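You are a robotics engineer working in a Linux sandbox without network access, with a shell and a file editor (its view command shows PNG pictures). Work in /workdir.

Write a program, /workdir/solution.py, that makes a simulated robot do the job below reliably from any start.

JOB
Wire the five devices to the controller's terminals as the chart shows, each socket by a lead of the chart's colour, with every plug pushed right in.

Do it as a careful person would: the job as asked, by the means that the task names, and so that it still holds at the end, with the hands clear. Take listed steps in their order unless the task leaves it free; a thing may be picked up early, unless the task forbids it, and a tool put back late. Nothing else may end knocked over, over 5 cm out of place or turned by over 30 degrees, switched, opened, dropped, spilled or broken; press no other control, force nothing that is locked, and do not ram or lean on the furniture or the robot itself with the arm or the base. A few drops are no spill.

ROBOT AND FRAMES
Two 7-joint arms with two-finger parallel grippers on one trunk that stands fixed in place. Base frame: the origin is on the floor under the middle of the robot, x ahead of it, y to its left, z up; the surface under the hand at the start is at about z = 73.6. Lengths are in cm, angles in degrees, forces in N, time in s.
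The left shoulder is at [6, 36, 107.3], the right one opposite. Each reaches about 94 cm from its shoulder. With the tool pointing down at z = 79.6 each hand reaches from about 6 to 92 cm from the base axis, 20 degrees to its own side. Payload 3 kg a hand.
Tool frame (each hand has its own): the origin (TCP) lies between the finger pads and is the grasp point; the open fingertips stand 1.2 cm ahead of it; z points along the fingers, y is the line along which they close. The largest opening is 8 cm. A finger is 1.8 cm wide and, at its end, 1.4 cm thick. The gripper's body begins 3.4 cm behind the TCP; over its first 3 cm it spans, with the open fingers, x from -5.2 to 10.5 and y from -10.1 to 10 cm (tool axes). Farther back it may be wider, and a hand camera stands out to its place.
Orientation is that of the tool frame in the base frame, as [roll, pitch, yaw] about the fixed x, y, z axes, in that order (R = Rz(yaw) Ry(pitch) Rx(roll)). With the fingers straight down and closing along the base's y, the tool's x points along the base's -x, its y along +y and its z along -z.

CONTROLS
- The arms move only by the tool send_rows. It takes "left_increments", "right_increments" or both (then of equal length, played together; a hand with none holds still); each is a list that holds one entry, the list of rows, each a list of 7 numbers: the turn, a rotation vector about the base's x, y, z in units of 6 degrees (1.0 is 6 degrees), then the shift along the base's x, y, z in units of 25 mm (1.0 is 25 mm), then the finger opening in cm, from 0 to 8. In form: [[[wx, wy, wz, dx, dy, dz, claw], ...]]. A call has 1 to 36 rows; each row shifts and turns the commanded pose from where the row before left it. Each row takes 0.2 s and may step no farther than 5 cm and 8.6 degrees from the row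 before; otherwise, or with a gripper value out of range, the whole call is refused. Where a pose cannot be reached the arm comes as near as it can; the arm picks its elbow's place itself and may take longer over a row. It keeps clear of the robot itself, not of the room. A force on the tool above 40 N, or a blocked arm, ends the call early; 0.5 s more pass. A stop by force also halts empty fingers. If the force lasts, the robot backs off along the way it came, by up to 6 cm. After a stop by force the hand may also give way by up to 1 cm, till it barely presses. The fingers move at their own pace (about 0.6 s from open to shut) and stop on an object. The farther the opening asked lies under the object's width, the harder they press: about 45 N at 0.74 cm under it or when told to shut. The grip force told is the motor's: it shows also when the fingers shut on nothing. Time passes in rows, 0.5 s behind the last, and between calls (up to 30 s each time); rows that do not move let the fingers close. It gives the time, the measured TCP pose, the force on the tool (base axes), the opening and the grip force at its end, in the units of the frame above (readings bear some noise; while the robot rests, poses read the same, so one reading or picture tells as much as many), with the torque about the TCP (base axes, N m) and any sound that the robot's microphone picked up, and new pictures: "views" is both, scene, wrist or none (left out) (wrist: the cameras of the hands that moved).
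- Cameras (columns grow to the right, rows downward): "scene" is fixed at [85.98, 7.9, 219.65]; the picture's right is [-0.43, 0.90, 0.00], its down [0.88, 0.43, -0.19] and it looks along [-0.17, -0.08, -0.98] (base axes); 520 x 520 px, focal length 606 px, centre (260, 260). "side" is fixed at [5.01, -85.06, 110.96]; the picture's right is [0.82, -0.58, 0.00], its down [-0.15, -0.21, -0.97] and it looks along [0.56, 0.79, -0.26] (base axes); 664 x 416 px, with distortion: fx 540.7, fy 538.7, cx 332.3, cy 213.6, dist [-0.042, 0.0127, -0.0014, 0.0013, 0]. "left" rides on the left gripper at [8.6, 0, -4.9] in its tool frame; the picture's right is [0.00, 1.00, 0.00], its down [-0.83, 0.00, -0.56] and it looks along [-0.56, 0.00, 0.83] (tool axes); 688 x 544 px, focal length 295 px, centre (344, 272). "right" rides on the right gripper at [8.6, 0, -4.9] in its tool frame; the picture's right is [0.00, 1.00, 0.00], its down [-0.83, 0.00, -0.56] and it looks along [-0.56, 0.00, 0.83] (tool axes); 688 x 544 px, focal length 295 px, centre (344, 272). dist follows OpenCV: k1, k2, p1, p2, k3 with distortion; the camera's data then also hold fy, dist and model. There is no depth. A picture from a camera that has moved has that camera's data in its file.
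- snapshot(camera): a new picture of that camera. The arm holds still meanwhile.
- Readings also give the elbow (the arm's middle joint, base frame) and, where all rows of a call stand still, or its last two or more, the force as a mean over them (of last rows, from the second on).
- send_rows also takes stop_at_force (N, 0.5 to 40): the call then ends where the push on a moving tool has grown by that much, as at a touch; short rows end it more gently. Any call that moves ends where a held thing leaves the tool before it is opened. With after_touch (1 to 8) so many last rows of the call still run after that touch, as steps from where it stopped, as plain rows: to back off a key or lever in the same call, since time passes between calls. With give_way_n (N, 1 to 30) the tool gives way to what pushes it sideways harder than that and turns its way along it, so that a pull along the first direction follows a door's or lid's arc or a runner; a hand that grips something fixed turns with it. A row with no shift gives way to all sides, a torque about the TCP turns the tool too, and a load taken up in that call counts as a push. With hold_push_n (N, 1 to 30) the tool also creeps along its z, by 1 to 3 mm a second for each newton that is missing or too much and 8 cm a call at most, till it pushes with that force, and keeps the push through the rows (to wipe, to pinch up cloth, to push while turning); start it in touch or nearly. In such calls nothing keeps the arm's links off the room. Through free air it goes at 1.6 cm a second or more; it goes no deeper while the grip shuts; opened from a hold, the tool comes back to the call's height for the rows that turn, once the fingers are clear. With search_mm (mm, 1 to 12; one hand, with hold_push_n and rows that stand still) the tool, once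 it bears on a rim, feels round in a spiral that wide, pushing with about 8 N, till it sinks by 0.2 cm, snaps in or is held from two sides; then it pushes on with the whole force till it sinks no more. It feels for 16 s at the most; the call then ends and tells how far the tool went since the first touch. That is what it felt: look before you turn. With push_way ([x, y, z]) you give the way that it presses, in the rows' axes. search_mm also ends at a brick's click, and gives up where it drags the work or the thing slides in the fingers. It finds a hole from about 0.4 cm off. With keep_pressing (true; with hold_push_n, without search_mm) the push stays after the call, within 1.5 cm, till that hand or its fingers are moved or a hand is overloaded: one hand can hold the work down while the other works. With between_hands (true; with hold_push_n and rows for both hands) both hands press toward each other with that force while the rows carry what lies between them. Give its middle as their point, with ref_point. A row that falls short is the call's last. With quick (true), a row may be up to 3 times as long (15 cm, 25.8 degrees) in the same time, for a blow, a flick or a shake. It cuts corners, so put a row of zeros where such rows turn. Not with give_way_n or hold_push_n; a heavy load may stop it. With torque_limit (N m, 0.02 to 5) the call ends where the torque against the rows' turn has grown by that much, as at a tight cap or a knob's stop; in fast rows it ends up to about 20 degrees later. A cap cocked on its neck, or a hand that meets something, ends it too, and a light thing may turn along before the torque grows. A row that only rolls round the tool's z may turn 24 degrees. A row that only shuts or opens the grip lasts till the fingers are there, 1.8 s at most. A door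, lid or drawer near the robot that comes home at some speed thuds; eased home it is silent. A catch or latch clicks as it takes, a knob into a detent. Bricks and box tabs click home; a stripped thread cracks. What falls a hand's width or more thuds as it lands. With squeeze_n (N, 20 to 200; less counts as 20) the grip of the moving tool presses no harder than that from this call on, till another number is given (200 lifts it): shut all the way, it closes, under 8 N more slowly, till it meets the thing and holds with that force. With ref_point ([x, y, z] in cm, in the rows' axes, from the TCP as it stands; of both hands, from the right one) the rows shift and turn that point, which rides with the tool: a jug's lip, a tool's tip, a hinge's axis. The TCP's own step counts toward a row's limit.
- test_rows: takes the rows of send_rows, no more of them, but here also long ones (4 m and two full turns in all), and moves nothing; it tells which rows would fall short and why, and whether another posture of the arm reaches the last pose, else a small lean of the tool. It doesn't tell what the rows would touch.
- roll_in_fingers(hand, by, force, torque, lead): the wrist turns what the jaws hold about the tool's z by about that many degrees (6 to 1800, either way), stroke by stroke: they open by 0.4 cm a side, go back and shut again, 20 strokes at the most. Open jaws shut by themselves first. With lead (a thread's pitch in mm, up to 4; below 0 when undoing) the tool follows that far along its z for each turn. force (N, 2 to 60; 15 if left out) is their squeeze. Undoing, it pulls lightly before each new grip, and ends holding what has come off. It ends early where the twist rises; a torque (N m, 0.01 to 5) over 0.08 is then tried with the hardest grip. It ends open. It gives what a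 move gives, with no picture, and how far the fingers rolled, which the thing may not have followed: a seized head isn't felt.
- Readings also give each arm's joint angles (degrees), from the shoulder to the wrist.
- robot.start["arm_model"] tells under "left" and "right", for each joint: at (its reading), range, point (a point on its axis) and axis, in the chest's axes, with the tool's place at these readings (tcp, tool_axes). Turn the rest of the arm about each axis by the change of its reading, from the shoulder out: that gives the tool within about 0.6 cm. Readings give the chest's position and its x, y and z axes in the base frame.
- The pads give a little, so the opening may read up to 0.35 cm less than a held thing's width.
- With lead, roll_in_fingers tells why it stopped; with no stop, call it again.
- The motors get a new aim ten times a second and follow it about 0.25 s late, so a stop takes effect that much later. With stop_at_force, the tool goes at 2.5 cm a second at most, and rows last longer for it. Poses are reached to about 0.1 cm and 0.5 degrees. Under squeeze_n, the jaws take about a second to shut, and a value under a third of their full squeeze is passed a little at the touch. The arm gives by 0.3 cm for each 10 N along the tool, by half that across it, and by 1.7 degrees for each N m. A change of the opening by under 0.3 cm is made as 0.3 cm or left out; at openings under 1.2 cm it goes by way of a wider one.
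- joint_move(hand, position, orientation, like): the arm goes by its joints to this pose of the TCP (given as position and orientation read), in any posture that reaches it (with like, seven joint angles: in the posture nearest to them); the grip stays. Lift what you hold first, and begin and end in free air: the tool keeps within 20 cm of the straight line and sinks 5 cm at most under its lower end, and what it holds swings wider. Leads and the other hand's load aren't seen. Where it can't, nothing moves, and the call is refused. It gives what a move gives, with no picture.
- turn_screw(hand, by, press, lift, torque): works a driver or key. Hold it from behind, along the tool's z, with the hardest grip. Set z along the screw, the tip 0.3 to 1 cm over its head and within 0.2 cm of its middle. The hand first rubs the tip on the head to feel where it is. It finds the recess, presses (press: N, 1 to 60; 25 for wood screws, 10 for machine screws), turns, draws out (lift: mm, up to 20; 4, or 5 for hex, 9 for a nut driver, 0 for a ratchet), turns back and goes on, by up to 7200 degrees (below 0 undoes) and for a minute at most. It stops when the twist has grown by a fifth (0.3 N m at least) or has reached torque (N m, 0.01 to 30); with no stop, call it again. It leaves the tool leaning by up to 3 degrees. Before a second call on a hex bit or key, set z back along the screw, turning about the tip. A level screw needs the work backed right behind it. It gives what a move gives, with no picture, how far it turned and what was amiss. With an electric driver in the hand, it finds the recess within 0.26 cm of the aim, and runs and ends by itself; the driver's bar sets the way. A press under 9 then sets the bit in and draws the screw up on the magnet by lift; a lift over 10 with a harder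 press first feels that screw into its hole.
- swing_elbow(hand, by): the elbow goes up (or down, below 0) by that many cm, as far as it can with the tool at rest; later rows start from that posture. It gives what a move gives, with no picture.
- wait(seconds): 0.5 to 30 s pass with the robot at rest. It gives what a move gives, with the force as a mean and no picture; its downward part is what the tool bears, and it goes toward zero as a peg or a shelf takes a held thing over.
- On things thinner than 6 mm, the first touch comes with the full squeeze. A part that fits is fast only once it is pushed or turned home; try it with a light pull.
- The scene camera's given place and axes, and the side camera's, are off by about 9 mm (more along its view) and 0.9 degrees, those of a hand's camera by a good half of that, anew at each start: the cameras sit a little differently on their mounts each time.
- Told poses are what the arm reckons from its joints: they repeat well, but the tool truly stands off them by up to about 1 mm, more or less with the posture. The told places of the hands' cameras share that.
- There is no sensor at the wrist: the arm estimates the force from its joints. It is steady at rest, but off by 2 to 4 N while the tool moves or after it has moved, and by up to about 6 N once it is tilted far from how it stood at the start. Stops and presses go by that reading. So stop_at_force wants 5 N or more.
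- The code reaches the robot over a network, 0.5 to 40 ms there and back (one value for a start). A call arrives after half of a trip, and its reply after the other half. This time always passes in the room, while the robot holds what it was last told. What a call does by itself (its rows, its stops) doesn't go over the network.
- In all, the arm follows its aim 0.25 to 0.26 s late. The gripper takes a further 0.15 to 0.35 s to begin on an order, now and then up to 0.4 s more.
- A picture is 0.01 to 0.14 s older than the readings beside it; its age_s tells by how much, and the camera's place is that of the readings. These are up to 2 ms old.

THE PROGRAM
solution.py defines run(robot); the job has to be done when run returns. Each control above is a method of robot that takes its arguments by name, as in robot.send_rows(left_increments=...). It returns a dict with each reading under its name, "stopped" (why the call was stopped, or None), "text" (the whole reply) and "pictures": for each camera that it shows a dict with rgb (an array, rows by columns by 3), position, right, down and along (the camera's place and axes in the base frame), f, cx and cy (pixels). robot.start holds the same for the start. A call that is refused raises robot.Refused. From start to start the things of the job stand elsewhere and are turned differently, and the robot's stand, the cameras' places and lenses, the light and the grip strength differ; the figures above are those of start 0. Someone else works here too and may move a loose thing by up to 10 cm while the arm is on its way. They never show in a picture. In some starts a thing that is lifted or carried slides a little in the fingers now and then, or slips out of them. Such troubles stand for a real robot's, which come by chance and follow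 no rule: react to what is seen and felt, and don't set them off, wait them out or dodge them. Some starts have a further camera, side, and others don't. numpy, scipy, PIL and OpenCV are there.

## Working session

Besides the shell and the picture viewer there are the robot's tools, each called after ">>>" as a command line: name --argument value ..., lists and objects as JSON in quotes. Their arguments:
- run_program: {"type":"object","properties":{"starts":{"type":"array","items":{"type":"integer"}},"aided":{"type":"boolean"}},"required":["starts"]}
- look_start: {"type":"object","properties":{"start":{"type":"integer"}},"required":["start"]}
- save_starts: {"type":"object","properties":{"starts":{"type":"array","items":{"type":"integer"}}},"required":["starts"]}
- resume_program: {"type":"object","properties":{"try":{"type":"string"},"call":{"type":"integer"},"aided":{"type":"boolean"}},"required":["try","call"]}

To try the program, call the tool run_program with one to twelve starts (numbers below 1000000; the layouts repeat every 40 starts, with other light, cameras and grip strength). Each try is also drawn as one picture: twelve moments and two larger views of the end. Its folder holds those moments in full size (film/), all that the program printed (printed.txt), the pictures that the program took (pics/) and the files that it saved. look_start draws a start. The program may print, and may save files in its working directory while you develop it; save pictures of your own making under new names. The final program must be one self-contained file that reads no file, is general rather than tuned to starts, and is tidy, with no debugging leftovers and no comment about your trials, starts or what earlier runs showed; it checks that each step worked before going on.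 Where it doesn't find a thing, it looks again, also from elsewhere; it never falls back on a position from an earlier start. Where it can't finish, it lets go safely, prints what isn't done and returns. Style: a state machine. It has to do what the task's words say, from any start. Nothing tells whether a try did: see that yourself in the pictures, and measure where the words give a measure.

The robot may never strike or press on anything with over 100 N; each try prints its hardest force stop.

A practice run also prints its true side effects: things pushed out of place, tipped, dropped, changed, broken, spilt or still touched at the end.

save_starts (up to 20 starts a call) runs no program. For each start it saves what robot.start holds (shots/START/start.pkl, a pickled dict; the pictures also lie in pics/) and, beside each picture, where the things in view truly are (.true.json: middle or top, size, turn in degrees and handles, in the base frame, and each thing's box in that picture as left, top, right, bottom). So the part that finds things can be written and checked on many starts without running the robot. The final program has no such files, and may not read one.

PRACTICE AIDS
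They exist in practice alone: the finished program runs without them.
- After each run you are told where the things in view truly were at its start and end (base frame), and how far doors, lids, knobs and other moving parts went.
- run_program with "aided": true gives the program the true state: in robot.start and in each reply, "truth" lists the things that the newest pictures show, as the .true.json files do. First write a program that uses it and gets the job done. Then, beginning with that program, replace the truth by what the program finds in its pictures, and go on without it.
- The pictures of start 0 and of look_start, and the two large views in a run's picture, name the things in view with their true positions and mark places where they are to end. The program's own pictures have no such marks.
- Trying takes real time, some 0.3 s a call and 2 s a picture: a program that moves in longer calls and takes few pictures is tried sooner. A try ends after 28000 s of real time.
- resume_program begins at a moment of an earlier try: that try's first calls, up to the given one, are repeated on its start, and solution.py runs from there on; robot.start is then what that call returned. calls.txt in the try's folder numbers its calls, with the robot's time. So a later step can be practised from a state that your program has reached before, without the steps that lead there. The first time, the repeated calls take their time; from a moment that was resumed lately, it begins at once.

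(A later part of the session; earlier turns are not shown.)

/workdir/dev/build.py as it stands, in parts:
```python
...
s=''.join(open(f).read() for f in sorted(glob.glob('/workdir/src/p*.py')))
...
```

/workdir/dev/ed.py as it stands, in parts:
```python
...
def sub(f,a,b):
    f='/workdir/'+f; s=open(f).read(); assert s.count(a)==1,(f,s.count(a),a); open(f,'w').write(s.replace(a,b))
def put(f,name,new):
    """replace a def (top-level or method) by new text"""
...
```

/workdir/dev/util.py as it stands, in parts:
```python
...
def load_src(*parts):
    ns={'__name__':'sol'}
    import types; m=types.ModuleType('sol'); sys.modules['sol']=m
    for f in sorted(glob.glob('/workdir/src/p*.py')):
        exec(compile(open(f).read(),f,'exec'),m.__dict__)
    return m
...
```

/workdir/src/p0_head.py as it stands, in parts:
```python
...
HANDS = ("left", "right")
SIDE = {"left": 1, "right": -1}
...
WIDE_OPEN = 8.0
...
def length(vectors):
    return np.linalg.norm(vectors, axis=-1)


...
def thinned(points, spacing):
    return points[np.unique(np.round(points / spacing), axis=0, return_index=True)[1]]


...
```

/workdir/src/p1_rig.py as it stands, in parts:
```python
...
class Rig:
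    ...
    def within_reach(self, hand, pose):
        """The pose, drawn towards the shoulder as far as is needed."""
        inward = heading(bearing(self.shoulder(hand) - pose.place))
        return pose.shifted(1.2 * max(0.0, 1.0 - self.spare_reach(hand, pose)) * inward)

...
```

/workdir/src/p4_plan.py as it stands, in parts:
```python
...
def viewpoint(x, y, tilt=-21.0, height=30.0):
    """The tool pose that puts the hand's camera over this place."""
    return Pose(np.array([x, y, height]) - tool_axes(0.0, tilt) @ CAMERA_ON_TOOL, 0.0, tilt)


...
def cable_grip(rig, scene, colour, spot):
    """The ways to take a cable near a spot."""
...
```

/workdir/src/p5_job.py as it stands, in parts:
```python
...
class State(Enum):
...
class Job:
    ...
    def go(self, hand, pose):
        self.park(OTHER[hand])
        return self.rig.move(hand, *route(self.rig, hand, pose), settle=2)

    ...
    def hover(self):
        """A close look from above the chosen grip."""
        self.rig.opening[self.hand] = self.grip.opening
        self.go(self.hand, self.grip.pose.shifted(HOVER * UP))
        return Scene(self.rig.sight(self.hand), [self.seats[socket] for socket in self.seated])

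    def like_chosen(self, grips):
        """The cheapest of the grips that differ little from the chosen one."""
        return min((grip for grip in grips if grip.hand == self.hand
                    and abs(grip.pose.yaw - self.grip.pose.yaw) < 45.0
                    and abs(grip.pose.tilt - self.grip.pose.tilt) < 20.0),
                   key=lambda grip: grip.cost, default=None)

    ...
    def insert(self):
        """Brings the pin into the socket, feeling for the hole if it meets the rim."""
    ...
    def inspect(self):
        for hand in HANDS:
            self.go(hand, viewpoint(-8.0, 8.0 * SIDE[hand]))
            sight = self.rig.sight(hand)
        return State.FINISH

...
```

```bash
cd /workdir && cat src/p4_plan.py
```

```text
# ---------------------------------------------------------------- planning

HAND_POINTS = np.vstack([
    lattice((-0.9, 0.9), (-2.5, -1.2, 1.2, 2.5), (FINGER_LENGTH, -1.0)),
    *[lattice((-half, 0.0, half), np.linspace(-10.2, 10.2, 17), [-height])
      for half, height in ((1.9, 3.4), (2.3, 6.5), (3.2, 10.0))],
    lattice((-5.2, -3.5), (-1.8, 0.0, 1.8), (-4.5, -8.0)),
    lattice((5.0, 7.0, 9.0, 11.0), (-2.2, 0.0, 2.2), (-3.4, -9.0)),
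    [7.5 * heading(yaw) - height * UP for yaw in range(0, 360, 30) for height in (13, 19, 25)]])
FOREARM_RING = np.array([16.0 * heading(yaw) for yaw in range(0, 360, 15)])


@dataclass
class Grip:
    """A way to take a plug, or to take a cable and draw it along by `pull`."""
    cost: float
    hand: str
    pose: Pose
    opening: float
    colour: int
    plug: Plug = None
    pull: np.ndarray = None

    def onward(self):
        """Where the hand goes once it has shut."""
        if self.plug:
            return []
        lifted = self.pose.at_height(TUG_HEIGHT)
        return [lifted, lifted.shifted(self.pull), self.pose.shifted(self.pull + 0.6 * UP)]


class Hold:
    """How a plug sits in the fingers."""

    def __init__(self, pose, plug):
        self.plug = plug
        self.offset = (plug.middle - pose.place) @ pose.axes
        self.skew, self.lean = wrap(pose.yaw - plug.yaw), pose.tilt - plug.pitch

    def plug_at(self, pose):
        return replace(self.plug, middle=pose.place + pose.axes @ self.offset,
                       yaw=pose.yaw - self.skew, pitch=pose.tilt - self.lean)

    def pose_for(self, plug):
        yaw, tilt = plug.yaw + self.skew, plug.pitch + self.lean
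        return Pose(plug.middle - tool_axes(yaw, tilt) @ self.offset, yaw, tilt)


def hand_points(pose):
    """Points on the hand, and where the forearm's end may be on the robot's side of it."""
    ring = FOREARM_RING @ pose.axes.T
    return pose.place + np.vstack([HAND_POINTS @ pose.axes.T,
                                   ring[ring[:, 0] < 0] - 15.0 * pose.axes[:, 2]])


def hand_gap(bench, *path):
    """How near the hand comes to the unit or the chart along a path."""
    poses = [path[0]] + [start.towards(goal, share) for start, goal in zip(path, path[1:])
                         for share in np.linspace(0.05, 1.0, 20)]
    return bench.gap(np.vstack([hand_points(pose) for pose in poses])).min()


def route(rig, hand, goal):
    """A path to the goal that goes over the leads, the unit and the chart."""
    start = rig.pose(hand)
    wanted = min(3.0, hand_gap(rig.bench, start), hand_gap(rig.bench, goal)) - 0.1
    for height in (TRAVEL_HEIGHT, 26.0, 35.0):
        path = [rig.within_reach(hand, pose.at_height(height))
                for pose in (start, goal) if pose.place[2] < height - 1] + [goal]
        if hand_gap(rig.bench, start, *path) > wanted:
            break
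    return path


def viewpoint(x, y, tilt=-21.0, height=30.0):
    """The tool pose that puts the hand's camera over this place."""
    return Pose(np.array([x, y, height]) - tool_axes(0.0, tilt) @ CAMERA_ON_TOOL, 0.0, tilt)


def grip_pose(point, yaw, tilt, floor=0.0):
    """The pose that has `point` well between the pads, but the fingertips not below `floor`."""
    fingers = tool_axes(yaw, tilt)[:, 2]
    depth = max(0.3, (floor + FINGER_LENGTH + 0.004 * abs(tilt) - point[2]) / -fingers[2])
    return Pose(point - depth * fingers, yaw, tilt)


def finger_gap(points, centre, yaw, opening):
    """How far the nearest of the points is from the patch of bench that the open fingers span."""
    size = (FINGER_HALF_WIDTH, opening / 2 + FINGER_THICKNESS)
    return (np.abs((points - centre) @ facing(yaw)[:, :2]) - size).max(axis=1).min(initial=9.0)


def arm_choices(rig, pose, hands=HANDS):
    """The hands, and the turns of their wrists, that may take this pose: (cost, hand, pose)."""
    gap = hand_gap(rig.bench, pose)
    if gap < 0.35:
        return
    for hand, turns in itertools.product(hands, (-1, 0, 1)):
        turned = replace(pose, yaw=wrap(pose.yaw) + 360.0 * turns)
        across = -SIDE[hand] * pose.place[1]
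        spare_turn, spare_reach = rig.spare_turn(hand, turned), rig.spare_reach(hand, turned)
        if across < 27.0 and spare_turn > -15.0 and spare_reach > 0.0:
            yield (0.06 * max(0.0, 15.0 - spare_turn) + 0.2 * max(0.0, 4.0 - spare_reach)
                   + 0.04 * max(0.0, across) + 0.5 * max(0.0, 1.5 - gap)
                   + 0.002 * abs(turned.yaw)), hand, turned


def plug_grips(rig, scene, plug, holds):
    """The ways to take a plug by its barrel; `holds` gives the cost of each (hand, lean)."""
    others = footprints(other for other in scene.plugs
                        if length((other.middle - plug.middle)[:2]) > 0.7)
    cables = scene.cables[distance_to(plug.point(np.arange(0.0, 5.0, 0.3)), scene.cables) > 0.85]
    for (hand, lean), skew in itertools.product(holds, (0, -10, 10, -20, 20)):
        places = (2.2, 2.0) if lean > 10 else (1.75, 1.4, 2.1)
        for behind in places:
            centre, yaw, opening = plug.point(behind), plug.yaw + skew, PICK_OPENING + 0.03 * abs(skew)
            to_plugs, to_cables = (finger_gap(each, centre, yaw, opening) for each in (others, cables))
            if to_plugs < 0.1 or scene.hidden_share(plug, behind + np.linspace(-1, 1, 9)) > 0.05:
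                continue
            cost = (holds[hand, lean] + abs(behind - places[0]) + 0.05 * abs(skew)
                    + 2 * max(0.0, 0.5 - to_plugs) + 1.5 * max(0.0, 0.4 - to_cables) + 1.5 * (to_cables < 0))
            opening += np.clip(min(to_plugs, to_cables) - 0.4, 0.0, 0.8)
            tilt = np.clip(plug.pitch + lean, -15.0, 16.0)
            pose = grip_pose(centre, yaw, tilt, 0.03 if to_cables > 0 else 0.3)
            for more, _, turned in arm_choices(rig, pose, [hand]):
                yield Grip(cost + more, hand, turned, opening, plug.colour, plug)


def crowding(rig, clutter, spots, hands):
    """How bad the spots are for taking a plug: near clutter, an edge or the unit, or far off."""
    reach = np.min([length((spots - rig.shoulder(hand))[:, :2]) for hand in hands], axis=0)
    beside = np.abs(spots[:, 1]) - 26.5 * rig.bench.scale
    return (1.0 * np.maximum(0.0, 3.5 - distance_to(clutter, spots))
            + 1.5 * np.maximum(0.0, 4.0 - inside_edge(spots))
            + 1.0 * np.maximum(0.0, -np.maximum(beside, -13.0 - spots[:, 0]))
            + 0.8 * np.maximum(0.0, reach - 73.0))


def landing_depth(seats, points):
    """How far the points lie inside the patches where the free ends of these plugs' leads land."""
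    middles = np.array([TAIL_PLACE + (0.0, seat.middle[1], 0.0) for seat in seats])
    return ((4.0, 5.0) - np.abs(points[..., None, :] - middles)[..., :2]).min(axis=-1).max(axis=-1)


def cable_grip(rig, scene, colour, spot):
    """The ways to take a cable near a spot."""
    found = scene.cable_at(colour, spot)
    if not found or inside_edge(found[0]) < 0.6:
        return
    point, way = found
    others = scene.points[distance_to(point + np.outer(np.arange(-8, 9) / 4, heading(way)),
                                      scene.points) > 0.5]
    for skew in (0, 25, -25):
        opening = TUG_OPENING + 0.03 * abs(skew)
        gap = finger_gap(others, point, way + skew, opening)
        for flip, tilt in itertools.product((0, 180), (0, 12, -15, -30)) if gap > 0.05 else ():
            cost = 0.04 * (abs(tilt) + abs(skew)) + 2 * max(0.0, 0.5 - gap)
            for more, hand, pose in arm_choices(rig, grip_pose(point, way + skew + flip, tilt)):
                yield Grip(cost + more, hand, pose, opening + np.clip(gap - 0.4, 0.0, 1.0), colour)


def tugs(rig, scene, lead, clutter, hands, seats):
    """The ways to draw a lead by its cable to where `hands` can take its plug.

    The lead keeps its shape, but a plug lags sideways, the more the farther it is from the
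    fingers. It is kept off the landing places that belong to `seats`.
    """
    clutter = clutter[distance_to(lead.points, clutter) > 0.8]
    pulls = np.array([far * heading(yaw) for far in (4, 7, 10, 14, 19, 25) for yaw in range(0, 360, 15)])
    body = thinned(lead.points, 1.5)
    moved = body + pulls[:, None]
    swept = body + np.multiply.outer((0.25, 0.5, 0.75, 1.0), pulls)[:, :, None]
    costs = (0.04 * length(pulls) + 1.5 * np.maximum(0.0, 2.0 - inside_edge(moved)).max(axis=1)
             + 0.5 * length(pulls) * (distance_to(clutter, swept) < 0.8).mean(axis=(0, 2))
             + 2.0 * np.maximum(0.0, -rig.bench.gap(swept + 0.5 * UP)).max(axis=(0, 2)))
    if seats:
        costs += 2.0 * np.clip(landing_depth(seats, moved).max(axis=1) + 1.0, 0.0, 3.0)
    for spot in thinned(lead.points, 1.0):
        if lead.plug:
            share = length(lead.course - spot).argmin() / len(lead.course)
            left = heading(lead.plug.yaw + 90)
            lag = np.outer(np.clip(pulls @ left, -6.0, 6.0), left)
            ends = lead.plug.middle + pulls - min(1.0, 1.6 * share) * lag
            more = crowding(rig, clutter, ends, hands) + 5.0 * scene.camera.read(scene.sight.glare, ends)
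            more += 0.15 * np.maximum(0.0, pulls @ heading(lead.plug.yaw))
            if lead.partner:
                others = lead.partner.middle + pulls - min(1.0, 1.6 - 1.6 * share) * lag
                more += 1.2 * np.maximum(0.0, 5.0 - (ends - others) @ left)
        else:
            ends = body.mean(axis=0) + pulls
            more = (0.5 * crowding(rig, clutter, ends, hands) + 2.0 * (length(pulls) < 6.0)
                    + 8.0 * scene.camera.read(scene.sight.glare, moved).mean(axis=1)
                    + 1.5 - 0.15 * (pulls / length(pulls)[:, None]) @ (spot - body.mean(axis=0)))
        for grip in sorted(cable_grip(rig, scene, lead.colour, spot), key=lambda each: each.cost)[:3]:
            for k in np.argsort(costs + more)[:4]:
                if hand_gap(rig.bench, grip.pose.shifted(pulls[k])) > 0.5:
                    yield replace(grip, cost=2.5 + grip.cost + costs[k] + more[k], pull=pulls[k])


def laying_path(rig, hand, goal):
    """Lifts a lead clear, takes it round the unit and spreads it out to the right of the goal."""
    start = rig.pose(hand)
    x, y, _ = start.place
    hanging = [start, Pose([-10.0, goal.place[1] - 17.0, 0.0], 30.0)]
    if x > -8.0 and abs(y) > 20.0:
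        hanging.insert(1, Pose([-14.0, math.copysign(max(26.0, abs(y)), y), 0.0], 0.7 * start.yaw))
    return [rig.within_reach(hand, pose.at_height(HANGING_HEIGHT)) for pose in hanging] + [
        Pose([-10.0, goal.place[1] - 8.0, 24.0], 30.0), goal.at_height(15.0), goal]


def looping_path(rig, hand, goal):
    """Takes a lead's free end over the other leads to the goal."""
    return [rig.pose(hand).at_height(14.0), goal.at_height(14.5), goal]
```

```bash
cd /workdir && cat src/p5_job.py
```

```text
# ---------------------------------------------------------------- the job

class State(Enum):
    LOCATE = auto()
    SURVEY = auto()
    READ_CHART = auto()
    CHOOSE = auto()
    CLEAR = auto()
    FIND_LEAD = auto()
    FIND_END = auto()
    TUG = auto()
    GRASP = auto()
    CARRY = auto()
    ALIGN = auto()
    INSERT = auto()
    PRESS = auto()
    PUSH_FROM_BEHIND = auto()
    RELEASE = auto()
    SET_DOWN = auto()
    UNPLUG = auto()
    INSPECT = auto()
    FINISH = auto()
    DONE = auto()


def wiring_order(terminals):
    return [socket for device in range(10)
            for socket in ((DEVICE_ROW, device), (TERMINAL_ROW, terminals[device]))]


class Job:
    """The state machine: each state is a method that gives the next state."""

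    def __init__(self, robot):
        self.bench = Bench()
        self.rig = Rig(robot, self.bench)
        self.order, self.mates, self.seats = [], {}, {}
        self.seated, self.tries = set(), Counter()
        self.clutter, self.tried = np.zeros((0, 3)), []
        self.socket = self.grip = self.hold = self.scene = None
        self.pushes = self.inspections = 0
        self.first_views = iter(((-18, 17, 20, -15, 15), (-19, 19, 22, -25, 12), (-22, 16, 26, 0, 12),
                                 (-16, 22, 19, -35, 15), (-12, 17, 22, -5, 15), (-20, 17, 20, -20, 15)))

    def step(self, state):
        return getattr(self, state.name.lower())()

    @property
    def hand(self):
        return self.grip.hand

    @property
    def seat(self):
        return self.seats[self.socket]

    @property
    def anchor(self):
        """The other end of the lead in work, if that is plugged in."""
        mate = self.mates[self.socket]
        return self.seats[mate] if mate in self.seated else None

    @property
    def leaning(self):
        """Whether the hand has to lean back from a plug above the socket."""
        return self.socket[0] == DEVICE_ROW and (TERMINAL_ROW, self.socket[1]) in self.seated

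    def holds_plug(self):
        return abs(self.rig.width(self.hand) - 2 * PLUG_RADIUS * self.bench.scale + 0.1) < 0.2

    def view_with_both(self, x, y, z, yaw, tilt):
        """Brings the hands to mirrored poses; gives their (hand, camera) views."""
        poses = {hand: Pose([x, SIDE[hand] * y, z], SIDE[hand] * yaw, tilt) for hand in HANDS}
        self.rig.move_both({hand: [self.rig.within_reach(hand, pose)]
                            for hand, pose in poses.items()}, settle=2)
        return [(hand, self.rig.picture(hand)) for hand in HANDS]

    def park(self, hand):
        pose = Pose([-10.0, 52.0 * SIDE[hand], 26.0])
        if not self.rig.is_at(hand, pose):
            self.rig.move(hand, *route(self.rig, hand, pose))

    def go(self, hand, pose):
        self.park(OTHER[hand])
        return self.rig.move(hand, *route(self.rig, hand, pose), settle=2)

    def look(self, hand):
        scene = Scene(self.rig.sight(hand), [self.seats[socket] for socket in self.seated])
        unseen = scene.camera.read(scene.open_view, self.clutter) < 0.5
        self.clutter = np.vstack([self.clutter[unseen], thinned(scene.points, 0.3)])
        return scene

    def locate(self):
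        """Looks at the bench from one place after another, till both hands' cameras show the unit."""
        self.rig.opening = dict.fromkeys(HANDS, WIDE_OPEN)
        self.rig.move_both({hand: [Pose([-18.0, 17.0 * SIDE[hand], 32.0], 0.0, 10.0)] for hand in HANDS})
        found = any(self.bench.locate(self.view_with_both(*pose)) for pose in self.first_views)
        return State.SURVEY if found else State.FINISH

    def survey(self):
        """Measures the sockets' places and the cameras' mounts from close by."""
        rig, bench = self.rig, self.bench
        views = [(hand, told) for hand, told, _, _ in bench.sightings]
        views += self.view_with_both(-7, 14.5, 14, 10, 20)
        views += self.view_with_both(-12, 24, 14, -40, 15)
        rig.opening = dict.fromkeys(HANDS, PICK_OPENING)
        on_tool = {hand: [] for hand in HANDS}
        for pose in ((-9, 22, 13, -90, 0), (-3, 20, 22, 0, -21)):
            for hand, told in self.view_with_both(*pose):
                place, axes = rig.reading(hand)
                on_tool[hand].append(told.placed((told.position - place) @ axes, axes.T @ told.axes))
                views.append((hand, told))
        if not bench.fit(views) or len(bench.sightings) < len(views) - 2:
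            return State.LOCATE
        for hand, told in views[-2:]:
            bench.sight_fingers(hand, on_tool[hand], rig.width(hand))
            bench.measure_grey(hand, told)
        bench.adjust()
        bench.outline_unit()
        for hand in HANDS:
            self.look(hand)
        return State.READ_CHART

    def read_chart(self):
        rig, bench = self.rig, self.bench
        rig.opening = dict.fromkeys(HANDS, WIDE_OPEN)
        for x, y, z, tilt in ((6, 14, 40, 20), (2, 15, 44, 16), (6, 17, 37, 24)):
            poses = {hand: Pose([x, SIDE[hand] * y, z], 0.0, tilt) for hand in HANDS}
            rig.move_both({hand: [rig.within_reach(hand, poses[hand])] for hand in HANDS}, settle=2)
            sights = [rig.sight(hand) for hand in HANDS]
            place = find_chart(sights)
            terminals = read_chart(sights, place, bench)
            if terminals:
                break
        else:
            return State.FINISH
        bench.solids.append(chart_stand(place))
        self.order = wiring_order(terminals)
        for device, terminal in enumerate(terminals):
            ends = (DEVICE_ROW, device), (TERMINAL_ROW, terminal)
            for socket, mate in (ends, ends[::-1]):
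                middle = bench.socket(*socket) - PLUG_MIDDLE * bench.scale * INWARD
                self.seats[socket] = Plug(TERMINAL_COLOURS[terminal], bench.scale, middle, 0.0)
                self.mates[socket] = mate
        return State.CHOOSE

    def choose(self):
        for socket in self.order:
            ready = socket[0] == DEVICE_ROW or self.mates[socket] in self.seated
            if ready and socket not in self.seated and self.tries[socket] < TRIES_PER_SOCKET:
                if socket != self.socket:
                    self.socket, self.tried = socket, []
                self.tries[socket] += 1
                return State.FIND_END if self.anchor else State.CLEAR
        return State.INSPECT

    def holds(self):
        """The cost of holding a plug for the socket by each (hand, lean).

        A leaning hand reaches farther; one that can't reach the socket passes the lead on.
        """
        costs = {}
        for hand, lean in itertools.product(HANDS, [15] if self.leaning else [0, 10, 15]):
            spare = self.rig.spare_reach(hand, grip_pose(self.seat.middle, 0.0, lean))
            costs[hand, lean] = (0.08 * lean + 0.1 * max(0.0, 10.0 - spare)
                                 + 0.5 * max(0.0, 3.0 - spare) + 100.0 * (spare < 0.5))
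        least = min(costs.values())
        return {hold: RELAY_COST if cost > least + 50.0 else math.tanh(cost - least) * 1.4
                for hold, cost in costs.items()}

    def hands(self):
        """The hands that reach the socket."""
        return {hand for (hand, _), cost in self.holds().items() if cost < RELAY_COST}

    def look_down(self, y):
        hand = "left" if y > -6.0 else "right"
        self.go(hand, self.rig.within_reach(hand, viewpoint(-11.0, y)))
        return self.look(hand)

    def loose_leads(self, scene, colour):
        loops = [[self.seats[end].point(PLUG_END) for end in (socket, self.mates[socket])]
                 for socket in self.seated if self.seats[socket].colour == colour]
        return scene.loose_leads(colour, loops)

    def take_best(self, grips, scene):
        """Settles on the cheapest grip that is in reach; gives the state that carries it out."""
        def cost(grip):
            return grip.cost + 2.0 * sum(length(grip.pose.place - place) < 0.9 for place in self.tried)

        for grip in sorted(grips, key=cost)[:25]:
            self.park(OTHER[grip.hand])
            path = route(self.rig, grip.hand, grip.pose.shifted(HOVER * UP))
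            if self.rig.can_reach(grip.hand, *path, grip.pose, *grip.onward()):
                self.grip, self.scene = grip, scene
                self.tried.append(grip.pose.place)
                return State.GRASP if grip.plug else State.TUG
        return None

    def clear(self):
        """Draws loose leads away from where the free end of the next lead will land."""
        self.scene = scene = self.look_down(self.seat.middle[1] - 7.0)
        if self.tries[self.socket] > 4:
            return State.FIND_LEAD
        coming = [self.seats[socket] for socket in self.order
                  if socket[0] == DEVICE_ROW and socket not in self.seated]
        grips = [grip for colour in COLOURS if colour != self.seat.colour
                 for lead in self.loose_leads(scene, colour)
                 if landing_depth([self.seat], lead.points).max() > 0.0
                 for grip in tugs(self.rig, scene, lead, self.clutter, HANDS, coming)]
        return self.take_best(grips, scene) or State.FIND_LEAD

    def scenes(self):
        """The view of the socket's surroundings, and then new ones of the rest of the bench."""
        yield self.scene
        for hand in HANDS if self.seat.middle[1] > 0 else HANDS[::-1]:
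            for pose in (viewpoint(-9.0, 24.0 * SIDE[hand]), Pose([6.0, 32.0 * SIDE[hand], 30.0])):
                self.go(hand, self.rig.within_reach(hand, pose))
                yield self.look(hand)

    def find_lead(self):
        """Looks for a lead of the socket's colour; one that shows only in part is the last choice."""
        unclear = []
        for scene in self.scenes():
            leads = self.loose_leads(scene, self.seat.colour)
            unclear += [(scene, lead) for lead in leads if not lead.partner]
            state = self.take_any(scene, [lead for lead in leads if lead.partner])
            if state:
                return state
        for scene, lead in sorted(unclear, key=lambda each: (not each[1].plug, -len(each[1].points))):
            state = self.take_any(scene, [lead])
            if state:
                return state
        self.tries[self.socket] += 4
        return State.CHOOSE

    def take_any(self, scene, leads):
        """Takes the plug of one of the leads, or tugs it free; a lead in the way goes first."""
        rig, grips = self.rig, []
        for lead in leads:
            ways = list(plug_grips(rig, scene, lead.plug, self.holds())) if lead.plug else []
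            if self.tried or min((grip.cost for grip in ways), default=9.0) > 2.5:
                ways += tugs(rig, scene, lead, self.clutter, self.hands(), [])
            remote = 0.4 * length(lead.points.mean(axis=0) + 13.0 * INWARD)
            grips += [replace(grip, cost=grip.cost + remote) for grip in ways]
        return self.take_best(grips, scene)

    def find_end(self):
        """Looks for the free end of the lead that is plugged in by its other end."""
        for beside in (-7.0, -16.0):
            scene = self.look_down(self.anchor.middle[1] + beside)
            plug, _ = scene.pair_off(self.seat.colour, [self.anchor])[self.anchor]
            grips = plug_grips(self.rig, scene, plug, self.holds()) if plug else []
            state = self.take_best(grips, scene)
            if state and len(self.tried) < 4:
                return state
        self.socket = self.mates[self.socket]
        return State.UNPLUG

    def close_on(self, grip):
        rig = self.rig
        self.grip, rig.opening[grip.hand] = grip, grip.opening
        rig.move(grip.hand, grip.pose.shifted(2.2 * UP), speed=CARRYING, settle=1)
        rig.move(grip.hand, grip.pose, speed=SLOW, stop_at_force=TOUCH_FORCE)
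        if length(rig.pose(grip.hand).place - grip.pose.place) < 0.4:
            rig.grip(grip.hand, 0.0)

    def let_go(self):
        rig, hand = self.rig, self.hand
        rig.grip(hand, max(PICK_OPENING, rig.opening[hand]))
        pose = rig.pose(hand)
        rig.move(hand, pose.shifted(-HOVER * pose.axes[:, 2]), speed=8.0)
        return State.CHOOSE

    def hover(self):
        """A close look from above the chosen grip."""
        self.rig.opening[self.hand] = self.grip.opening
        self.go(self.hand, self.grip.pose.shifted(HOVER * UP))
        return Scene(self.rig.sight(self.hand), [self.seats[socket] for socket in self.seated])

    def like_chosen(self, grips):
        """The cheapest of the grips that differ little from the chosen one."""
        return min((grip for grip in grips if grip.hand == self.hand
                    and abs(grip.pose.yaw - self.grip.pose.yaw) < 45.0
                    and abs(grip.pose.tilt - self.grip.pose.tilt) < 20.0),
                   key=lambda grip: grip.cost, default=None)

    def tug(self):
        rig, pose = self.rig, self.grip.pose
        spot = pose.place + (pose.place[2] - CABLE_RADIUS) / -pose.axes[2, 2] * pose.axes[:, 2]
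        grip = self.like_chosen(cable_grip(rig, self.hover(), self.grip.colour, spot))
        if not grip:
            return State.CHOOSE
        self.close_on(replace(grip, pull=self.grip.pull))
        if 0.1 < rig.width(self.hand) < 0.5:
            rig.move(self.hand, *self.grip.onward(), speed=6.0)
        return self.let_go()

    def grasp(self):
        rig, scene = self.rig, self.hover()
        sights = [self.scene.sight, scene.sight]
        plug, _ = fit_plug(sights, self.grip.plug, PROPPED_SPREAD)
        if plug.middle[2] < PLUG_RADIUS + 0.18:
            plug, _ = fit_plug(sights[1:], self.grip.plug, LYING_SPREAD)
        grip = self.like_chosen(plug_grips(rig, scene, plug, self.holds()))
        if not grip or min(sight.agreement(plug)[0] for sight in sights) < 0.75:
            return State.CHOOSE
        self.close_on(grip)
        return self.take_hold(plug)

    def take_hold(self, plug):
        if not self.holds_plug():
            return self.let_go()
        self.hold = Hold(self.rig.pose(self.hand), plug)
        self.hold.offset[1] = self.hold.skew = 0.0
        self.pushes = 0
        return State.CARRY

    def short_of_home(self, distance):
        """The pose that has the held plug so far from being right in."""
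        return self.hold.pose_for(self.seat).shifted(-distance * INWARD)

    def stand_off(self):
        return self.short_of_home(PIN_LENGTH + STAND_OFF[self.socket[0]])

    def shortfall(self):
        return (self.short_of_home(0.0).place - self.rig.pose(self.hand).place) @ INWARD

    def carry(self):
        rig, hand = self.rig, self.hand
        goal = rig.within_reach(hand, self.stand_off())
        path = (looping_path if self.anchor else laying_path)(rig, hand, goal)
        arrived = (rig.move(hand, *path[:-1], speed=CARRYING) and hand in self.hands()
                   and rig.move(hand, goal, speed=6.0, settle=2))
        if not self.holds_plug():
            return self.let_go()
        return State.ALIGN if arrived else State.SET_DOWN

    def see_hold(self):
        """Measures how the plug sits in the fingers; tells whether it sits well enough."""
        sight, pose = self.rig.sight(self.hand), self.rig.pose(self.hand)
        if self.socket[0] == TERMINAL_ROW:
            sight.ignore_ring(self.socket)
        guess, pivot = self.hold.plug_at(pose), PLUG_MIDDLE - self.hold.offset[0]
        plug, misfit = fit_plug([sight], guess, HELD_SPREAD, pivot)
        slipped, slipped_misfit = fit_plug([sight], guess, SLIPPED_SPREAD, pivot)
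        if slipped_misfit < 0.6 * misfit:
            plug = slipped
        self.hold = Hold(pose, plug)
        least_lean, most_behind = (9.0, -0.15) if self.leaning else (-10.0, 0.6)
        return (sight.agreement(plug)[0] > 0.75 and least_lean < self.hold.lean < 27.0
                and self.hold.offset[0] < most_behind)

    def align(self):
        if not self.holds_plug():
            return self.let_go()
        if self.pushes >= 3 or not self.see_hold():
            return State.SET_DOWN
        for distance in (0.8, 0.25):
            self.rig.move(self.hand, self.short_of_home(PIN_LENGTH + distance), speed=SLOW, settle=1)
        return State.INSERT

    def back_off(self):
        for distance, speed in ((0.0, SLOW), (2.0, 6.0), (0.0, 6.0)):
            self.rig.move(self.hand, self.stand_off().shifted(-distance * INWARD), speed=speed, settle=1)
        return State.ALIGN

    def push(self, most, gap):
        """Pushes with so much force at the most, giving way sideways, till the plug snaps home,
        stalls or has only this gap left. Tells whether the socket guided it all the way.
        """
        rig, hand = self.rig, self.hand
        line, stalls, guided = rig.pose(hand).place[1:], 0, True
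        while guided and "snap" not in rig.sounds and stalls < 3 and self.shortfall() > gap + 0.05:
            before, force = self.shortfall(), rig.force(hand)
            step = 0.6 * (force - np.clip(force, -2.5, 2.5)) / STIFFNESS
            step[0] = min((most + force[0]) / STIFFNESS[0], before - gap + 0.05)
            rig.nudge(hand, step)
            stalls += before - self.shortfall() < 0.04
            guided = length(rig.pose(hand).place[1:] - line) < 0.35
        rig.move(hand, rig.pose(hand))
        return guided

    def insert(self):
        """Brings the pin into the socket, feeling for the hole if it meets the rim."""
        rig, hand = self.rig, self.hand
        self.pushes += 1
        rig.sounds.discard("snap")
        rig.move(hand, self.short_of_home(ENTERED), speed=1.0, stop_at_force=TOUCH_FORCE)
        if self.shortfall() > ENTERED + 0.4:
            rig.stay(hand, 2, hold_push_n=12.0, search_mm=4, push_way=self.bench.axes[:, 0].tolist())
            if not rig.reply["stopped"] and "snap" not in rig.sounds:
                return self.back_off()
        if self.push(ENTERING_FORCE, ENTERED) and self.shortfall() < ENTERED + 0.3:
            return State.PRESS
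        return State.RELEASE if "snap" in rig.sounds else self.back_off()

    def press(self):
        """Pushes the plug home by the grip that the hand has, if there is room for that."""
        if not self.leaning:
            self.push(PUSH_FORCE, -0.05)
        return State.RELEASE if "snap" in self.rig.sounds else State.PUSH_FROM_BEHIND

    def push_from_behind(self):
        """Shuts the fingers loosely round the plug's neck and pushes on the barrel's rear."""
        rig, hand = self.rig, self.hand
        plug = replace(self.seat, middle=self.seat.middle - max(ENTERED, self.shortfall()) * INWARD)
        pose = grip_pose(plug.point(NECK_GRIP), 0.0, np.clip(self.hold.lean, 0.0, 10.0))
        rig.grip(hand, PICK_OPENING)
        rig.move(hand, pose.shifted([0.0, -self.hold.offset[1], 0.0]), speed=SLOW, settle=1)
        rig.grip(hand, NECK_OPENING)
        self.hold = Hold(rig.pose(hand), plug)
        self.push(PUSH_FORCE, -0.9)
        return State.RELEASE if "snap" in rig.sounds else State.UNPLUG

    def gap_seen(self, sight, socket):
        """How far the socket's plug is seen to stand out; infinite if none shows in line with it."""
        if socket[0] == TERMINAL_ROW:
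            sight.ignore_ring(socket)
        seat = self.seats[socket]
        plug, _ = fit_plug([sight], seat, SEATED_SPREAD)
        return (seat.middle - plug.middle) @ INWARD if sight.shows(plug) else np.inf

    def release(self):
        self.seated.add(self.socket)
        return self.let_go()

    def set_down(self):
        """Lays the held plug on the bench, to be taken anew."""
        rig, hand = self.rig, self.hand
        if self.anchor:
            goal = Pose(TAIL_PLACE + (0.0, self.anchor.middle[1], 2.4), TAIL_YAW)
        else:
            goal = Pose([-12.0, self.seat.middle[1] - 9.0, 2.4], -55.0)
        rig.move(hand, rig.pose(hand).at_height(14.0), goal.at_height(14.0), goal.at_height(4.5),
                 speed=CARRYING)
        rig.move(hand, goal, speed=SLOW, stop_at_force=TOUCH_FORCE)
        return self.let_go()

    def unplug(self):
        """Draws the plug out of the socket, to lay its lead and plug it in anew."""
        rig, holds = self.rig, self.holds()
        if rig.opening[self.hand] < PICK_OPENING:
            self.let_go()
        hand, lean = min(holds, key=holds.get)
        pose = grip_pose(self.seat.point(2.8 if self.leaning else 2.0), 0.0, lean + 5.0 * self.leaning)
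        rig.opening[hand] = PICK_OPENING
        self.go(hand, pose.shifted(-HOVER * pose.axes[:, 2]))
        self.close_on(Grip(0.0, hand, pose, PICK_OPENING, self.seat.colour, self.seat))
        self.seated.discard(self.socket)
        state = self.take_hold(self.seat)
        if state is State.CARRY:
            rig.move(hand, self.stand_off().shifted(-2.0 * INWARD), speed=1.5)
            rig.sounds.discard("pop")
        return state

    def inspect(self):
        for hand in HANDS:
            self.go(hand, viewpoint(-8.0, 8.0 * SIDE[hand]))
            sight = self.rig.sight(hand)
        return State.FINISH

    def finish(self):
        for hand in HANDS:
            self.park(hand)
        print("Not plugged in:", [socket for socket in self.order if socket not in self.seated])
        return State.DONE


def run(robot):
    job, state = Job(robot), State.LOCATE
    while state is not State.DONE:
        state = job.step(state)
```

```bash
cd /workdir && cat dev/build.py dev/spy.py dev/x_run.py dev/s.py dev/ins.py dev/l.py dev/v.py dev/ed.py dev/util.py
```

```text
"""build.py [final] [limit=N] [resume=runs/X:call]"""
import sys,glob,base64,zlib,pickle
s=''.join(open(f).read() for f in sorted(glob.glob('/workdir/src/p*.py')))
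a=dict(x.split('=') if '=' in x else (x,1) for x in sys.argv[1:])
if 'final' not in a:
    s+=open('/workdir/dev/spy.py').read()+open('/workdir/dev/x_run.py').read()
    if 'limit' in a: s+='LIMIT = %s\n'%a['limit']
    if 'resume' in a:
        d,n=a['resume'].split(':'); st=pickle.load(open('%s/state_%03d.pkl'%(d,int(n)),'rb')); st['clutter']=st['clutter'][::5]
        s+='RESUME = (%d, %r)\n'%(int(n),base64.b64encode(zlib.compress(pickle.dumps(st))).decode())
    if 'extra' in a: s+=open(a['extra']).read()
open('/workdir/solution.py','w').write(s); compile(s,'s','exec')


# ---- practice-only logging
import pickle, time, copy, traceback
np.set_printoptions(suppress=True, precision=2, linewidth=200)
_LOG = open('log.txt', 'w', buffering=1) if __name__ != 'solution' or True else None
_T0 = time.time()
def log(*a): print(*a, file=_LOG)
class Spy:
    def __init__(s, robot): s._r = robot; s.start = robot.start; s.Refused = robot.Refused; s.n = 0; s.job = None
    def __getattr__(s, name):
        def call(**k):
            s.n += 1
            r = getattr(s._r, name)(**k)
            with open('replies.pkl', 'ab') as f:
                pickle.dump((s.n, name, k, {**r, 'pictures': {c: {a: b for a, b in p.items() if a != 'rgb'} for c, p in r.get('pictures', {}).items()}}), f)
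            if name == 'snapshot': log('  %d snap %s' % (s.n, k['camera']))
            elif name == 'test_rows':
                if 'every row' not in r['text']: log('  %d test' % s.n, list(k)[0][:1], r['text'][:170].replace('\n', ' | '))
            else:
                hands = [h for h in HANDS if h + '_increments' in k or k.get('hand') == h]
                b = s.job.bench; o = []
                for h in hands:
                    p, a = b.from_base(np.array(r[h + '_position']), Rotation.from_euler('xyz', r[h + '_orientation'], degrees=True).as_matrix())
                    q = s.job.rig.as_pose(h, p, a)
                    o.append('%s%s y%.0f t%.1f F%s w%.2f' % (h[0], p, q.yaw, q.tilt, (np.array(r[h + '_force']) @ b.axes).round().astype(int), r[h + '_width']))
                extra = [l for l in r['text'].split('\n') if l.strip() and not l.startswith(('left_', 'right_', 'chest', 'clock', 'left joints', 'right joints')) and l != r['stopped']]
                log('  %d %.1f/%d' % (s.n, r['clock'], time.time() - _T0), *o, ('STOP ' + re.sub(r'stopped in row \d+ .\w+ hand.: |; the commanded pose.*|the force on the tool changed by as much as was ', '', r['stopped'])[:130]) if r['stopped'] else '', ' | '.join(e[:110] for e in extra))
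            return r
        return call
_fit = fit_plug
def fit_plug(sights, guess, spread, *a):
    p, c = _fit(sights, guess, spread, *a)
    if spread is not LYING_SPREAD:
        log('   FIT', COLOUR_NAMES[p.colour], p.middle, 'y%.1f p%.1f' % (p.yaw, p.pitch), 'd', (p.middle - guess.middle) @ facing(guess.yaw), 'dy%.1f dp%.1f' % (p.yaw - guess.yaw, p.pitch - guess.pitch), np.array([s.agreement(p) for s in sights]).ravel(), 'c%.0f' % c)
    return p, c
def _name(s): return 'DT'[s[0]] + str(s[1]) if s else '-'
def _dump(j, n):
    b = j.bench
    pickle.dump(dict(values=b.values, grey=b.grey, solids=[s.corners for s in b.solids], order=j.order, mates=j.mates, seats={k: vars(v) for k, v in j.seats.items()},
        seated=j.seated, tries=j.tries, clutter=j.clutter.astype('f4'), opening=j.rig.opening, yaw=j.rig.yaw), open('state_%03d.pkl' % n, 'wb'))
def _load(j, d):
    b = j.bench; b.values = d['values']; b.grey = d['grey']; b.solids = [Solid(c) for c in d['solids']]
    j.seats = {k: Plug(**v) for k, v in d['seats'].items()}
    for k in 'order mates seated'.split(): setattr(j, k, d[k])
    j.clutter = d['clutter'].astype(float); j.rig.opening = d['opening']; j.rig.yaw = d['yaw']
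RESUME = None
LIMIT = None
def run(robot):
    spy = Spy(robot); j = spy.job = Job(spy); state = State.LOCATE
    if RESUME:
        import base64, zlib
        _load(j, pickle.loads(zlib.decompress(base64.b64decode(RESUME[1])))); state = State.CHOOSE; spy.n = RESUME[0]
    chosen = 0
    try:
        while state is not State.DONE:
            if state is State.CHOOSE:
                _dump(j, spy.n); chosen += 1
                if LIMIT and chosen > LIMIT: state = State.FINISH
            g = j.grip
            log('==', state.name, _name(j.socket), 'try', j.tries[j.socket], *(('%s cost %.2f' % (g.hand, g.cost), g.pose.place, 'y%.0f t%.0f' % (g.pose.yaw, g.pose.tilt), COLOUR_NAMES[g.colour], g.pull) if state in (State.GRASP, State.TUG, State.CARRY) else ()),
                *(('off', j.hold.offset, 'lean %.1f skew %.1f' % (j.hold.lean, j.hold.skew)) if state in (State.ALIGN, State.INSERT) else ()),
                *(('short %.2f' % j.shortfall(),) if state in (State.RELEASE, State.PRESS, State.PUSH_FROM_BEHIND) else ()))
            state = j.step(state)
    except Exception:
        log(traceback.format_exc()); raise
    print('tries', {_name(s): n for s, n in j.tries.items() if n > 1}, 'sounds', j.rig.sounds, 'clock', j.rig.reply['clock'])
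"""s.py run... : one line for each attempt"""
import sys,re,glob
sys.path.insert(0,'/workdir/dev')
from v import rundir
bad='-b' in sys.argv
for r in [a for a in sys.argv[1:] if a[0]!='-']:
  for d in ([rundir(r)] if '.' in r else sorted(glob.glob('/workdir/runs/%03d_*'%int(r)))):
    print('#',d.split('/')[-1]); t=open(d+'/log.txt').read()
    for part in t.split('== CHOOSE')[1:]:
        o=[];name=''
        for l in part.split('\n')[1:]:
            if l.startswith('=='):
                w=l.split(); name=name or w[2]+'/'+w[4]; o.append(w[1][:3]+(w[5][0]+w[7][:-3] if w[1] in('GRASP','TUG') else ''))
            elif ' snap ' in l and 'heard' not in l: o.append(l.split()[0])
            else:
                for k,v in (('left the tool','SLIP'),('heard: snap','*'),('pop','POP'),('thud','THUD'),('it sank','srch'),(' test ','t'),('Traceback','CRASH'),('passed its limit','FORCE'),('blocked','BLOCK'),('NOTE','NOTE'),('out of reach','FAR')):
                    if k in l: o.append(v+(l.split()[0] if v.isupper() and v!='NOTE' else ''))
        s=' '.join(o)
        if not bad or not re.fullmatch(r'(CLE[ \d]+)?FIN[ \dt]+GRA\S+[ \d]+CAR[ \d]+ALI[ \d]+INS( srch)? PRE( \d+ REG PRE)? \* REL',s) or '*' not in s: print(' ',name,s)
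"""ins.py [-b] run... : one line for each insertion"""
import sys,re,glob
sys.path.insert(0,'/workdir/dev')
from v import rundir
bad='-b' in sys.argv
for r in [a for a in sys.argv[1:] if a[0]!='-']:
  for d in ([rundir(r)] if '.' in r else sorted(glob.glob('/workdir/runs/%03d_*'%int(r)))):
    print('#',d.split('/')[-1]); t=open(d+'/log.txt').read(); F=[]
    for m in re.finditer(r'== ALIGN (\w+) try (\d+) off (\[.*?\]) lean (\S+).*\n((?:  .*\n)*)== INSERT.* off (\[.*?\]) lean (\S+) skew (\S+)\n((?:  .*\n|== PRESS.*\n|== REGRIP.*\n)*)== (\w+)',t):
        s=re.search(r'(\d+) snap',m[5])[1]; ag=re.findall(r'\[(\S+)\s+\S+\s*\]\n',m[5]); srch=re.search(r'touch: (\[.*?\])',m[9])
        sh=re.findall(r'== (\w)\w+ .*short (\S+)',m[9]); f=re.search(r'F\[\s*(\S+).*snap',m[9])
        if f: F.append(f[1])
        if bad and m[10]=='RELEASE': continue
        print(m[1],s,'lean',m[4],'>',m[7],'sk',m[8],'off',re.sub(' +',' ',m[6]),'ag',ag[-1:],srch[1] if srch else '',' '.join(a+b for a,b in sh),m[10][:3])
    print('F',*F)
"""l.py run a-b ... : log lines"""
import sys,re
sys.path.insert(0,'/workdir/dev')
from v import rundir
r=None
for a in sys.argv[1:]:
    if '-' not in a: r=a; continue
    lo,hi=map(int,a.split('-')); n=0; print('#',r)
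    for l in open(rundir(r)+'/log.txt'):
        m=re.match(r'  (\d+) ',l)
        if m: n=int(m.group(1))
        if lo<=n<=hi and not re.match(r'  \d+ snap',l) and not l.startswith('== CHOOSE'): print(re.sub(r' +',' ',re.sub(r'/\d+ ',' ',l)).strip()[:260])
"""v.py run cols scale [crop=x0,y0,x1,y1] call... (call may be run:call) -> tmp/m.png"""
import sys,glob,re,os,cv2,numpy as np
sys.path.insert(0,'/workdir/dev')
from mont import mont
def rundir(r):
    a,b=r.split('.'); return glob.glob('/workdir/runs/%03d_*start%s'%(int(a),b))[0]
def snaps(d):
    calls=[int(m) for m in re.findall(r'^  (\d+) snap',open(d+'/log.txt').read(),re.M)]
    fs=sorted([f for f in glob.glob(d+'/pics/*.png') if int(os.path.basename(f).split('_')[0])>0],key=lambda f:int(os.path.basename(f).split('_')[0]))
    return dict(zip(calls[::-1],fs[::-1]))
if __name__=='__main__':
    if os.path.exists('/workdir/tmp/m.png'): os.remove('/workdir/tmp/m.png')
    r=sys.argv[1]; ims=[]; crop=None; k=float(sys.argv[3])
    for c in sys.argv[4:]:
        if c.startswith('crop='): crop=[int(x) for x in c[5:].split(',')] if c[5:] else None; continue
        if ':' in c: r,c=c.split(':')
        sn=snaps(rundir(r)); c=str(min(k for k in sn if k>=int(c))); f=sn[int(c)]; a=cv2.imread(f)
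        if 'left' in f or 'right' in f: a=a[::-1,::-1]
        if crop: a=a[crop[1]:crop[3],crop[0]:crop[2]]
        a=cv2.resize(np.ascontiguousarray(a),None,fx=k,fy=k,interpolation=cv2.INTER_CUBIC if k>1 else cv2.INTER_AREA)
        cv2.putText(a,r+':'+c,(3,14),0,0.5,(255,0,255),2); ims.append(a)
    mont(ims,'/workdir/tmp/m.png',int(sys.argv[2]),1)
import re
def sub(f,a,b):
    f='/workdir/'+f; s=open(f).read(); assert s.count(a)==1,(f,s.count(a),a); open(f,'w').write(s.replace(a,b))
def put(f,name,new):
    """replace a def (top-level or method) by new text"""
    f='/workdir/'+f; L=open(f).read().split('\n')
    k=[i for i,l in enumerate(L) if re.match(r'\s*(def|class) %s\b'%name,l)]
    ind=len(new)-len(new.lstrip(' '))
    if new: k=[i for i in k if len(L[i])-len(L[i].lstrip())==ind]
    assert len(k)==1,(name,k); i=k[0]; ind=len(L[i])-len(L[i].lstrip()); j=i+1
    while j<len(L) and (not L[j].strip() or len(L[j])-len(L[j].lstrip())>ind): j+=1
    if new:
        while not L[j-1].strip(): j-=1
    L[i:j]=new.rstrip('\n').split('\n') if new else []
    open(f,'w').write('\n'.join(L).rstrip('\n')+'\n')
import json,glob,cv2,numpy as np,sys,os
sys.path.insert(0,'/workdir/dev')
from mont import mont
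def load_src(*parts):
    ns={'__name__':'sol'}
    import types; m=types.ModuleType('sol'); sys.modules['sol']=m
    for f in sorted(glob.glob('/workdir/src/p*.py')):
        exec(compile(open(f).read(),f,'exec'),m.__dict__)
    return m
def pic(f):
    d=json.load(open(f[:-4]+'.json')); d['rgb']=cv2.imread(f)[...,::-1]; return d
import pickle
def survey_data(S,pat='runs/008*'):
    for d in sorted(glob.glob('/workdir/'+pat)):
        b=S.Bench(); b.values=pickle.load(open(d+'/bench.pkl','rb'))
        yield int(d.split('start')[1]),b,{h:[S.Camera.of(pic(f)) for f in sorted(glob.glob(f'{d}/pics/*_{h}.png'))[1:]] for h in S.HANDS}
CAX=np.array([[0,1,0],[-.829,0,-.559],[-.559,0,.829]]).T
def tool_of(S,told):
    st=tool_of.__dict__.setdefault('st',pickle.load(open('/workdir/shots/0/start.pkl','rb')))
    c0=S.Camera.of(st['pictures']['left']); T=S.DOWN
    cp=(c0.position-st['left_position'])@T; ax=T.T@c0.axes
    R=told.axes@ax.T
    return told.position-R@cp,R
def sight(S,b,h,told):
    p,R=b.from_base(*tool_of(S,told)); return S.Sight(b,h,told,p+R@S.FINGER_CORNER)
PAL=np.array([[0,0,255],[0,255,255],[0,255,0],[255,80,0]])
def draw(S,s,plugs=(),k=2,mask=False,lines=()):
    im=np.ascontiguousarray(s.camera.rgb[...,::-1])
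    if mask: im=np.clip(im*.3+np.einsum('chw,cd->hwd',s.cover,PAL)*.7,0,255).astype('u1')
    im=cv2.resize(im,None,fx=k,fy=k,interpolation=cv2.INTER_CUBIC)
    I=lambda q:np.round(((np.asarray(q)+.5)*k-.5)*8).astype('i4')
    for p in plugs:
        for hl in p.hulls(s.camera): cv2.polylines(im,[I(hl)],True,(255,255,255),1,cv2.LINE_AA,3)
        cv2.polylines(im,[I(s.camera.project(p.point([0,-1.6])))],False,(255,0,255),1,cv2.LINE_AA,3)
    for l in lines: cv2.polylines(im,[I(s.camera.project(l))],False,(255,255,255),1,cv2.LINE_AA,3)
    return np.ascontiguousarray(im[::-1,::-1])
def benches(S):
    D=pickle.load(open('/workdir/tmp/d008.pkl','rb'))
    for n,b,V in survey_data(S):
        b.values,b.grey,place=D[n]; b.outline_unit(); b.solids.append(S.chart_stand(place)); yield n,b,V
from v import rundir,snaps
class Try:
    """a finished try, for offline work"""
    def __init__(s,S,r):
        s.S=S; s.d=rundir(r); s.snaps=snaps(s.d); s.rep={}; s.log=open(s.d+'/log.txt').read()
        with open(s.d+'/replies.pkl','rb') as f:
            while True:
                try: n,name,k,rep=pickle.load(f); s.rep[n]=(name,k,rep)
                except EOFError: break
        s.states=sorted(int(f.split('_')[-1][:-4]) for f in glob.glob(s.d+'/state_*.pkl'))
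    def job(s,call):
        S=s.S; n=max([k for k in s.states if k<=call] or s.states[:1]); d=pickle.load(open(s.d+'/state_%03d.pkl'%n,'rb'))
        k=max(k for k in s.rep if k<=call and 'left_position' in s.rep[k][2])
        class R:
            start={**pickle.load(open('/workdir/shots/0/start.pkl','rb')),**s.rep[k][2]}
            def snapshot(self,camera): return {'pictures':{camera:pic(s.snaps[call])}}
        j=S.Job(R()); b=j.bench; b.values=d['values']; b.grey=d['grey']; b.solids=[S.Solid(c) for c in d['solids']]
        j.seats={k:S.Plug(**v) for k,v in d['seats'].items()}
        for k in 'order mates seated'.split(): setattr(j,k,d[k])
        return j
    def hand(s,call): return s.rep[call][1]['camera']
    def calls(s,state):
        import re
        for m in re.finditer(r'== %s ([DT])(\d)([^\n]*)\n(?:  [^\n]*\n)*?  (\d+) snap'%state,s.log): yield ('DT'.index(m[1]),int(m[2])),int(m[4]),m[3]
```

```bash
cd /workdir && cat > tmp/e3.py <<'EOF'
import sys; sys.path.insert(0,'/workdir/dev')
from ed import *
sub('src/p5_job.py','''        grip = self.like_chosen(cable_grip(rig, self.hover(), self.grip.colour, spot))
''','''        scene = self.hover()
        grip = self.like_chosen(
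            replace(each, cost=each.cost + 0.3 * length(near - spot))
            for near in thinned(scene.cables[length(scene.cables - spot) < 2.5], 0.5)
            for each in cable_grip(rig, scene, self.grip.colour, near))
''')
put('src/p5_job.py','inspect','''    def inspect(self):
        self.rig.opening = dict.fromkeys(HANDS, WIDE_OPEN)
        for hand in HANDS:
            for x, y in ((-4.0, 12.0), (-6.0, 4.0), (-12.0, 8.0)):
                self.go(hand, self.rig.within_reach(hand, viewpoint(x, y * SIDE[hand], 0.0, 25.0)))
                sight = self.rig.sight(hand)
        return State.FINISH
''')
sub('dev/s.py',"PRE( \\d+ REG PRE)? \\* REL","PRE( PUS)? \\* REL")
sub('dev/ins.py',"== REGRIP","== PUSH_FROM")
sub('dev/ins.py',"\\s*\\]\\n',m[5])","\\s*\\] c\\d+\\n',m[5])")
EOF
python3 tmp/e3.py && python3 dev/build.py && python3 -c "
import numpy as np,sys
sys.path.insert(0,'dev')
from util import *
S=load_src(); print(S.thinned(np.zeros((0,3)),0.5).shape)"
```

```text
(0, 3)
```

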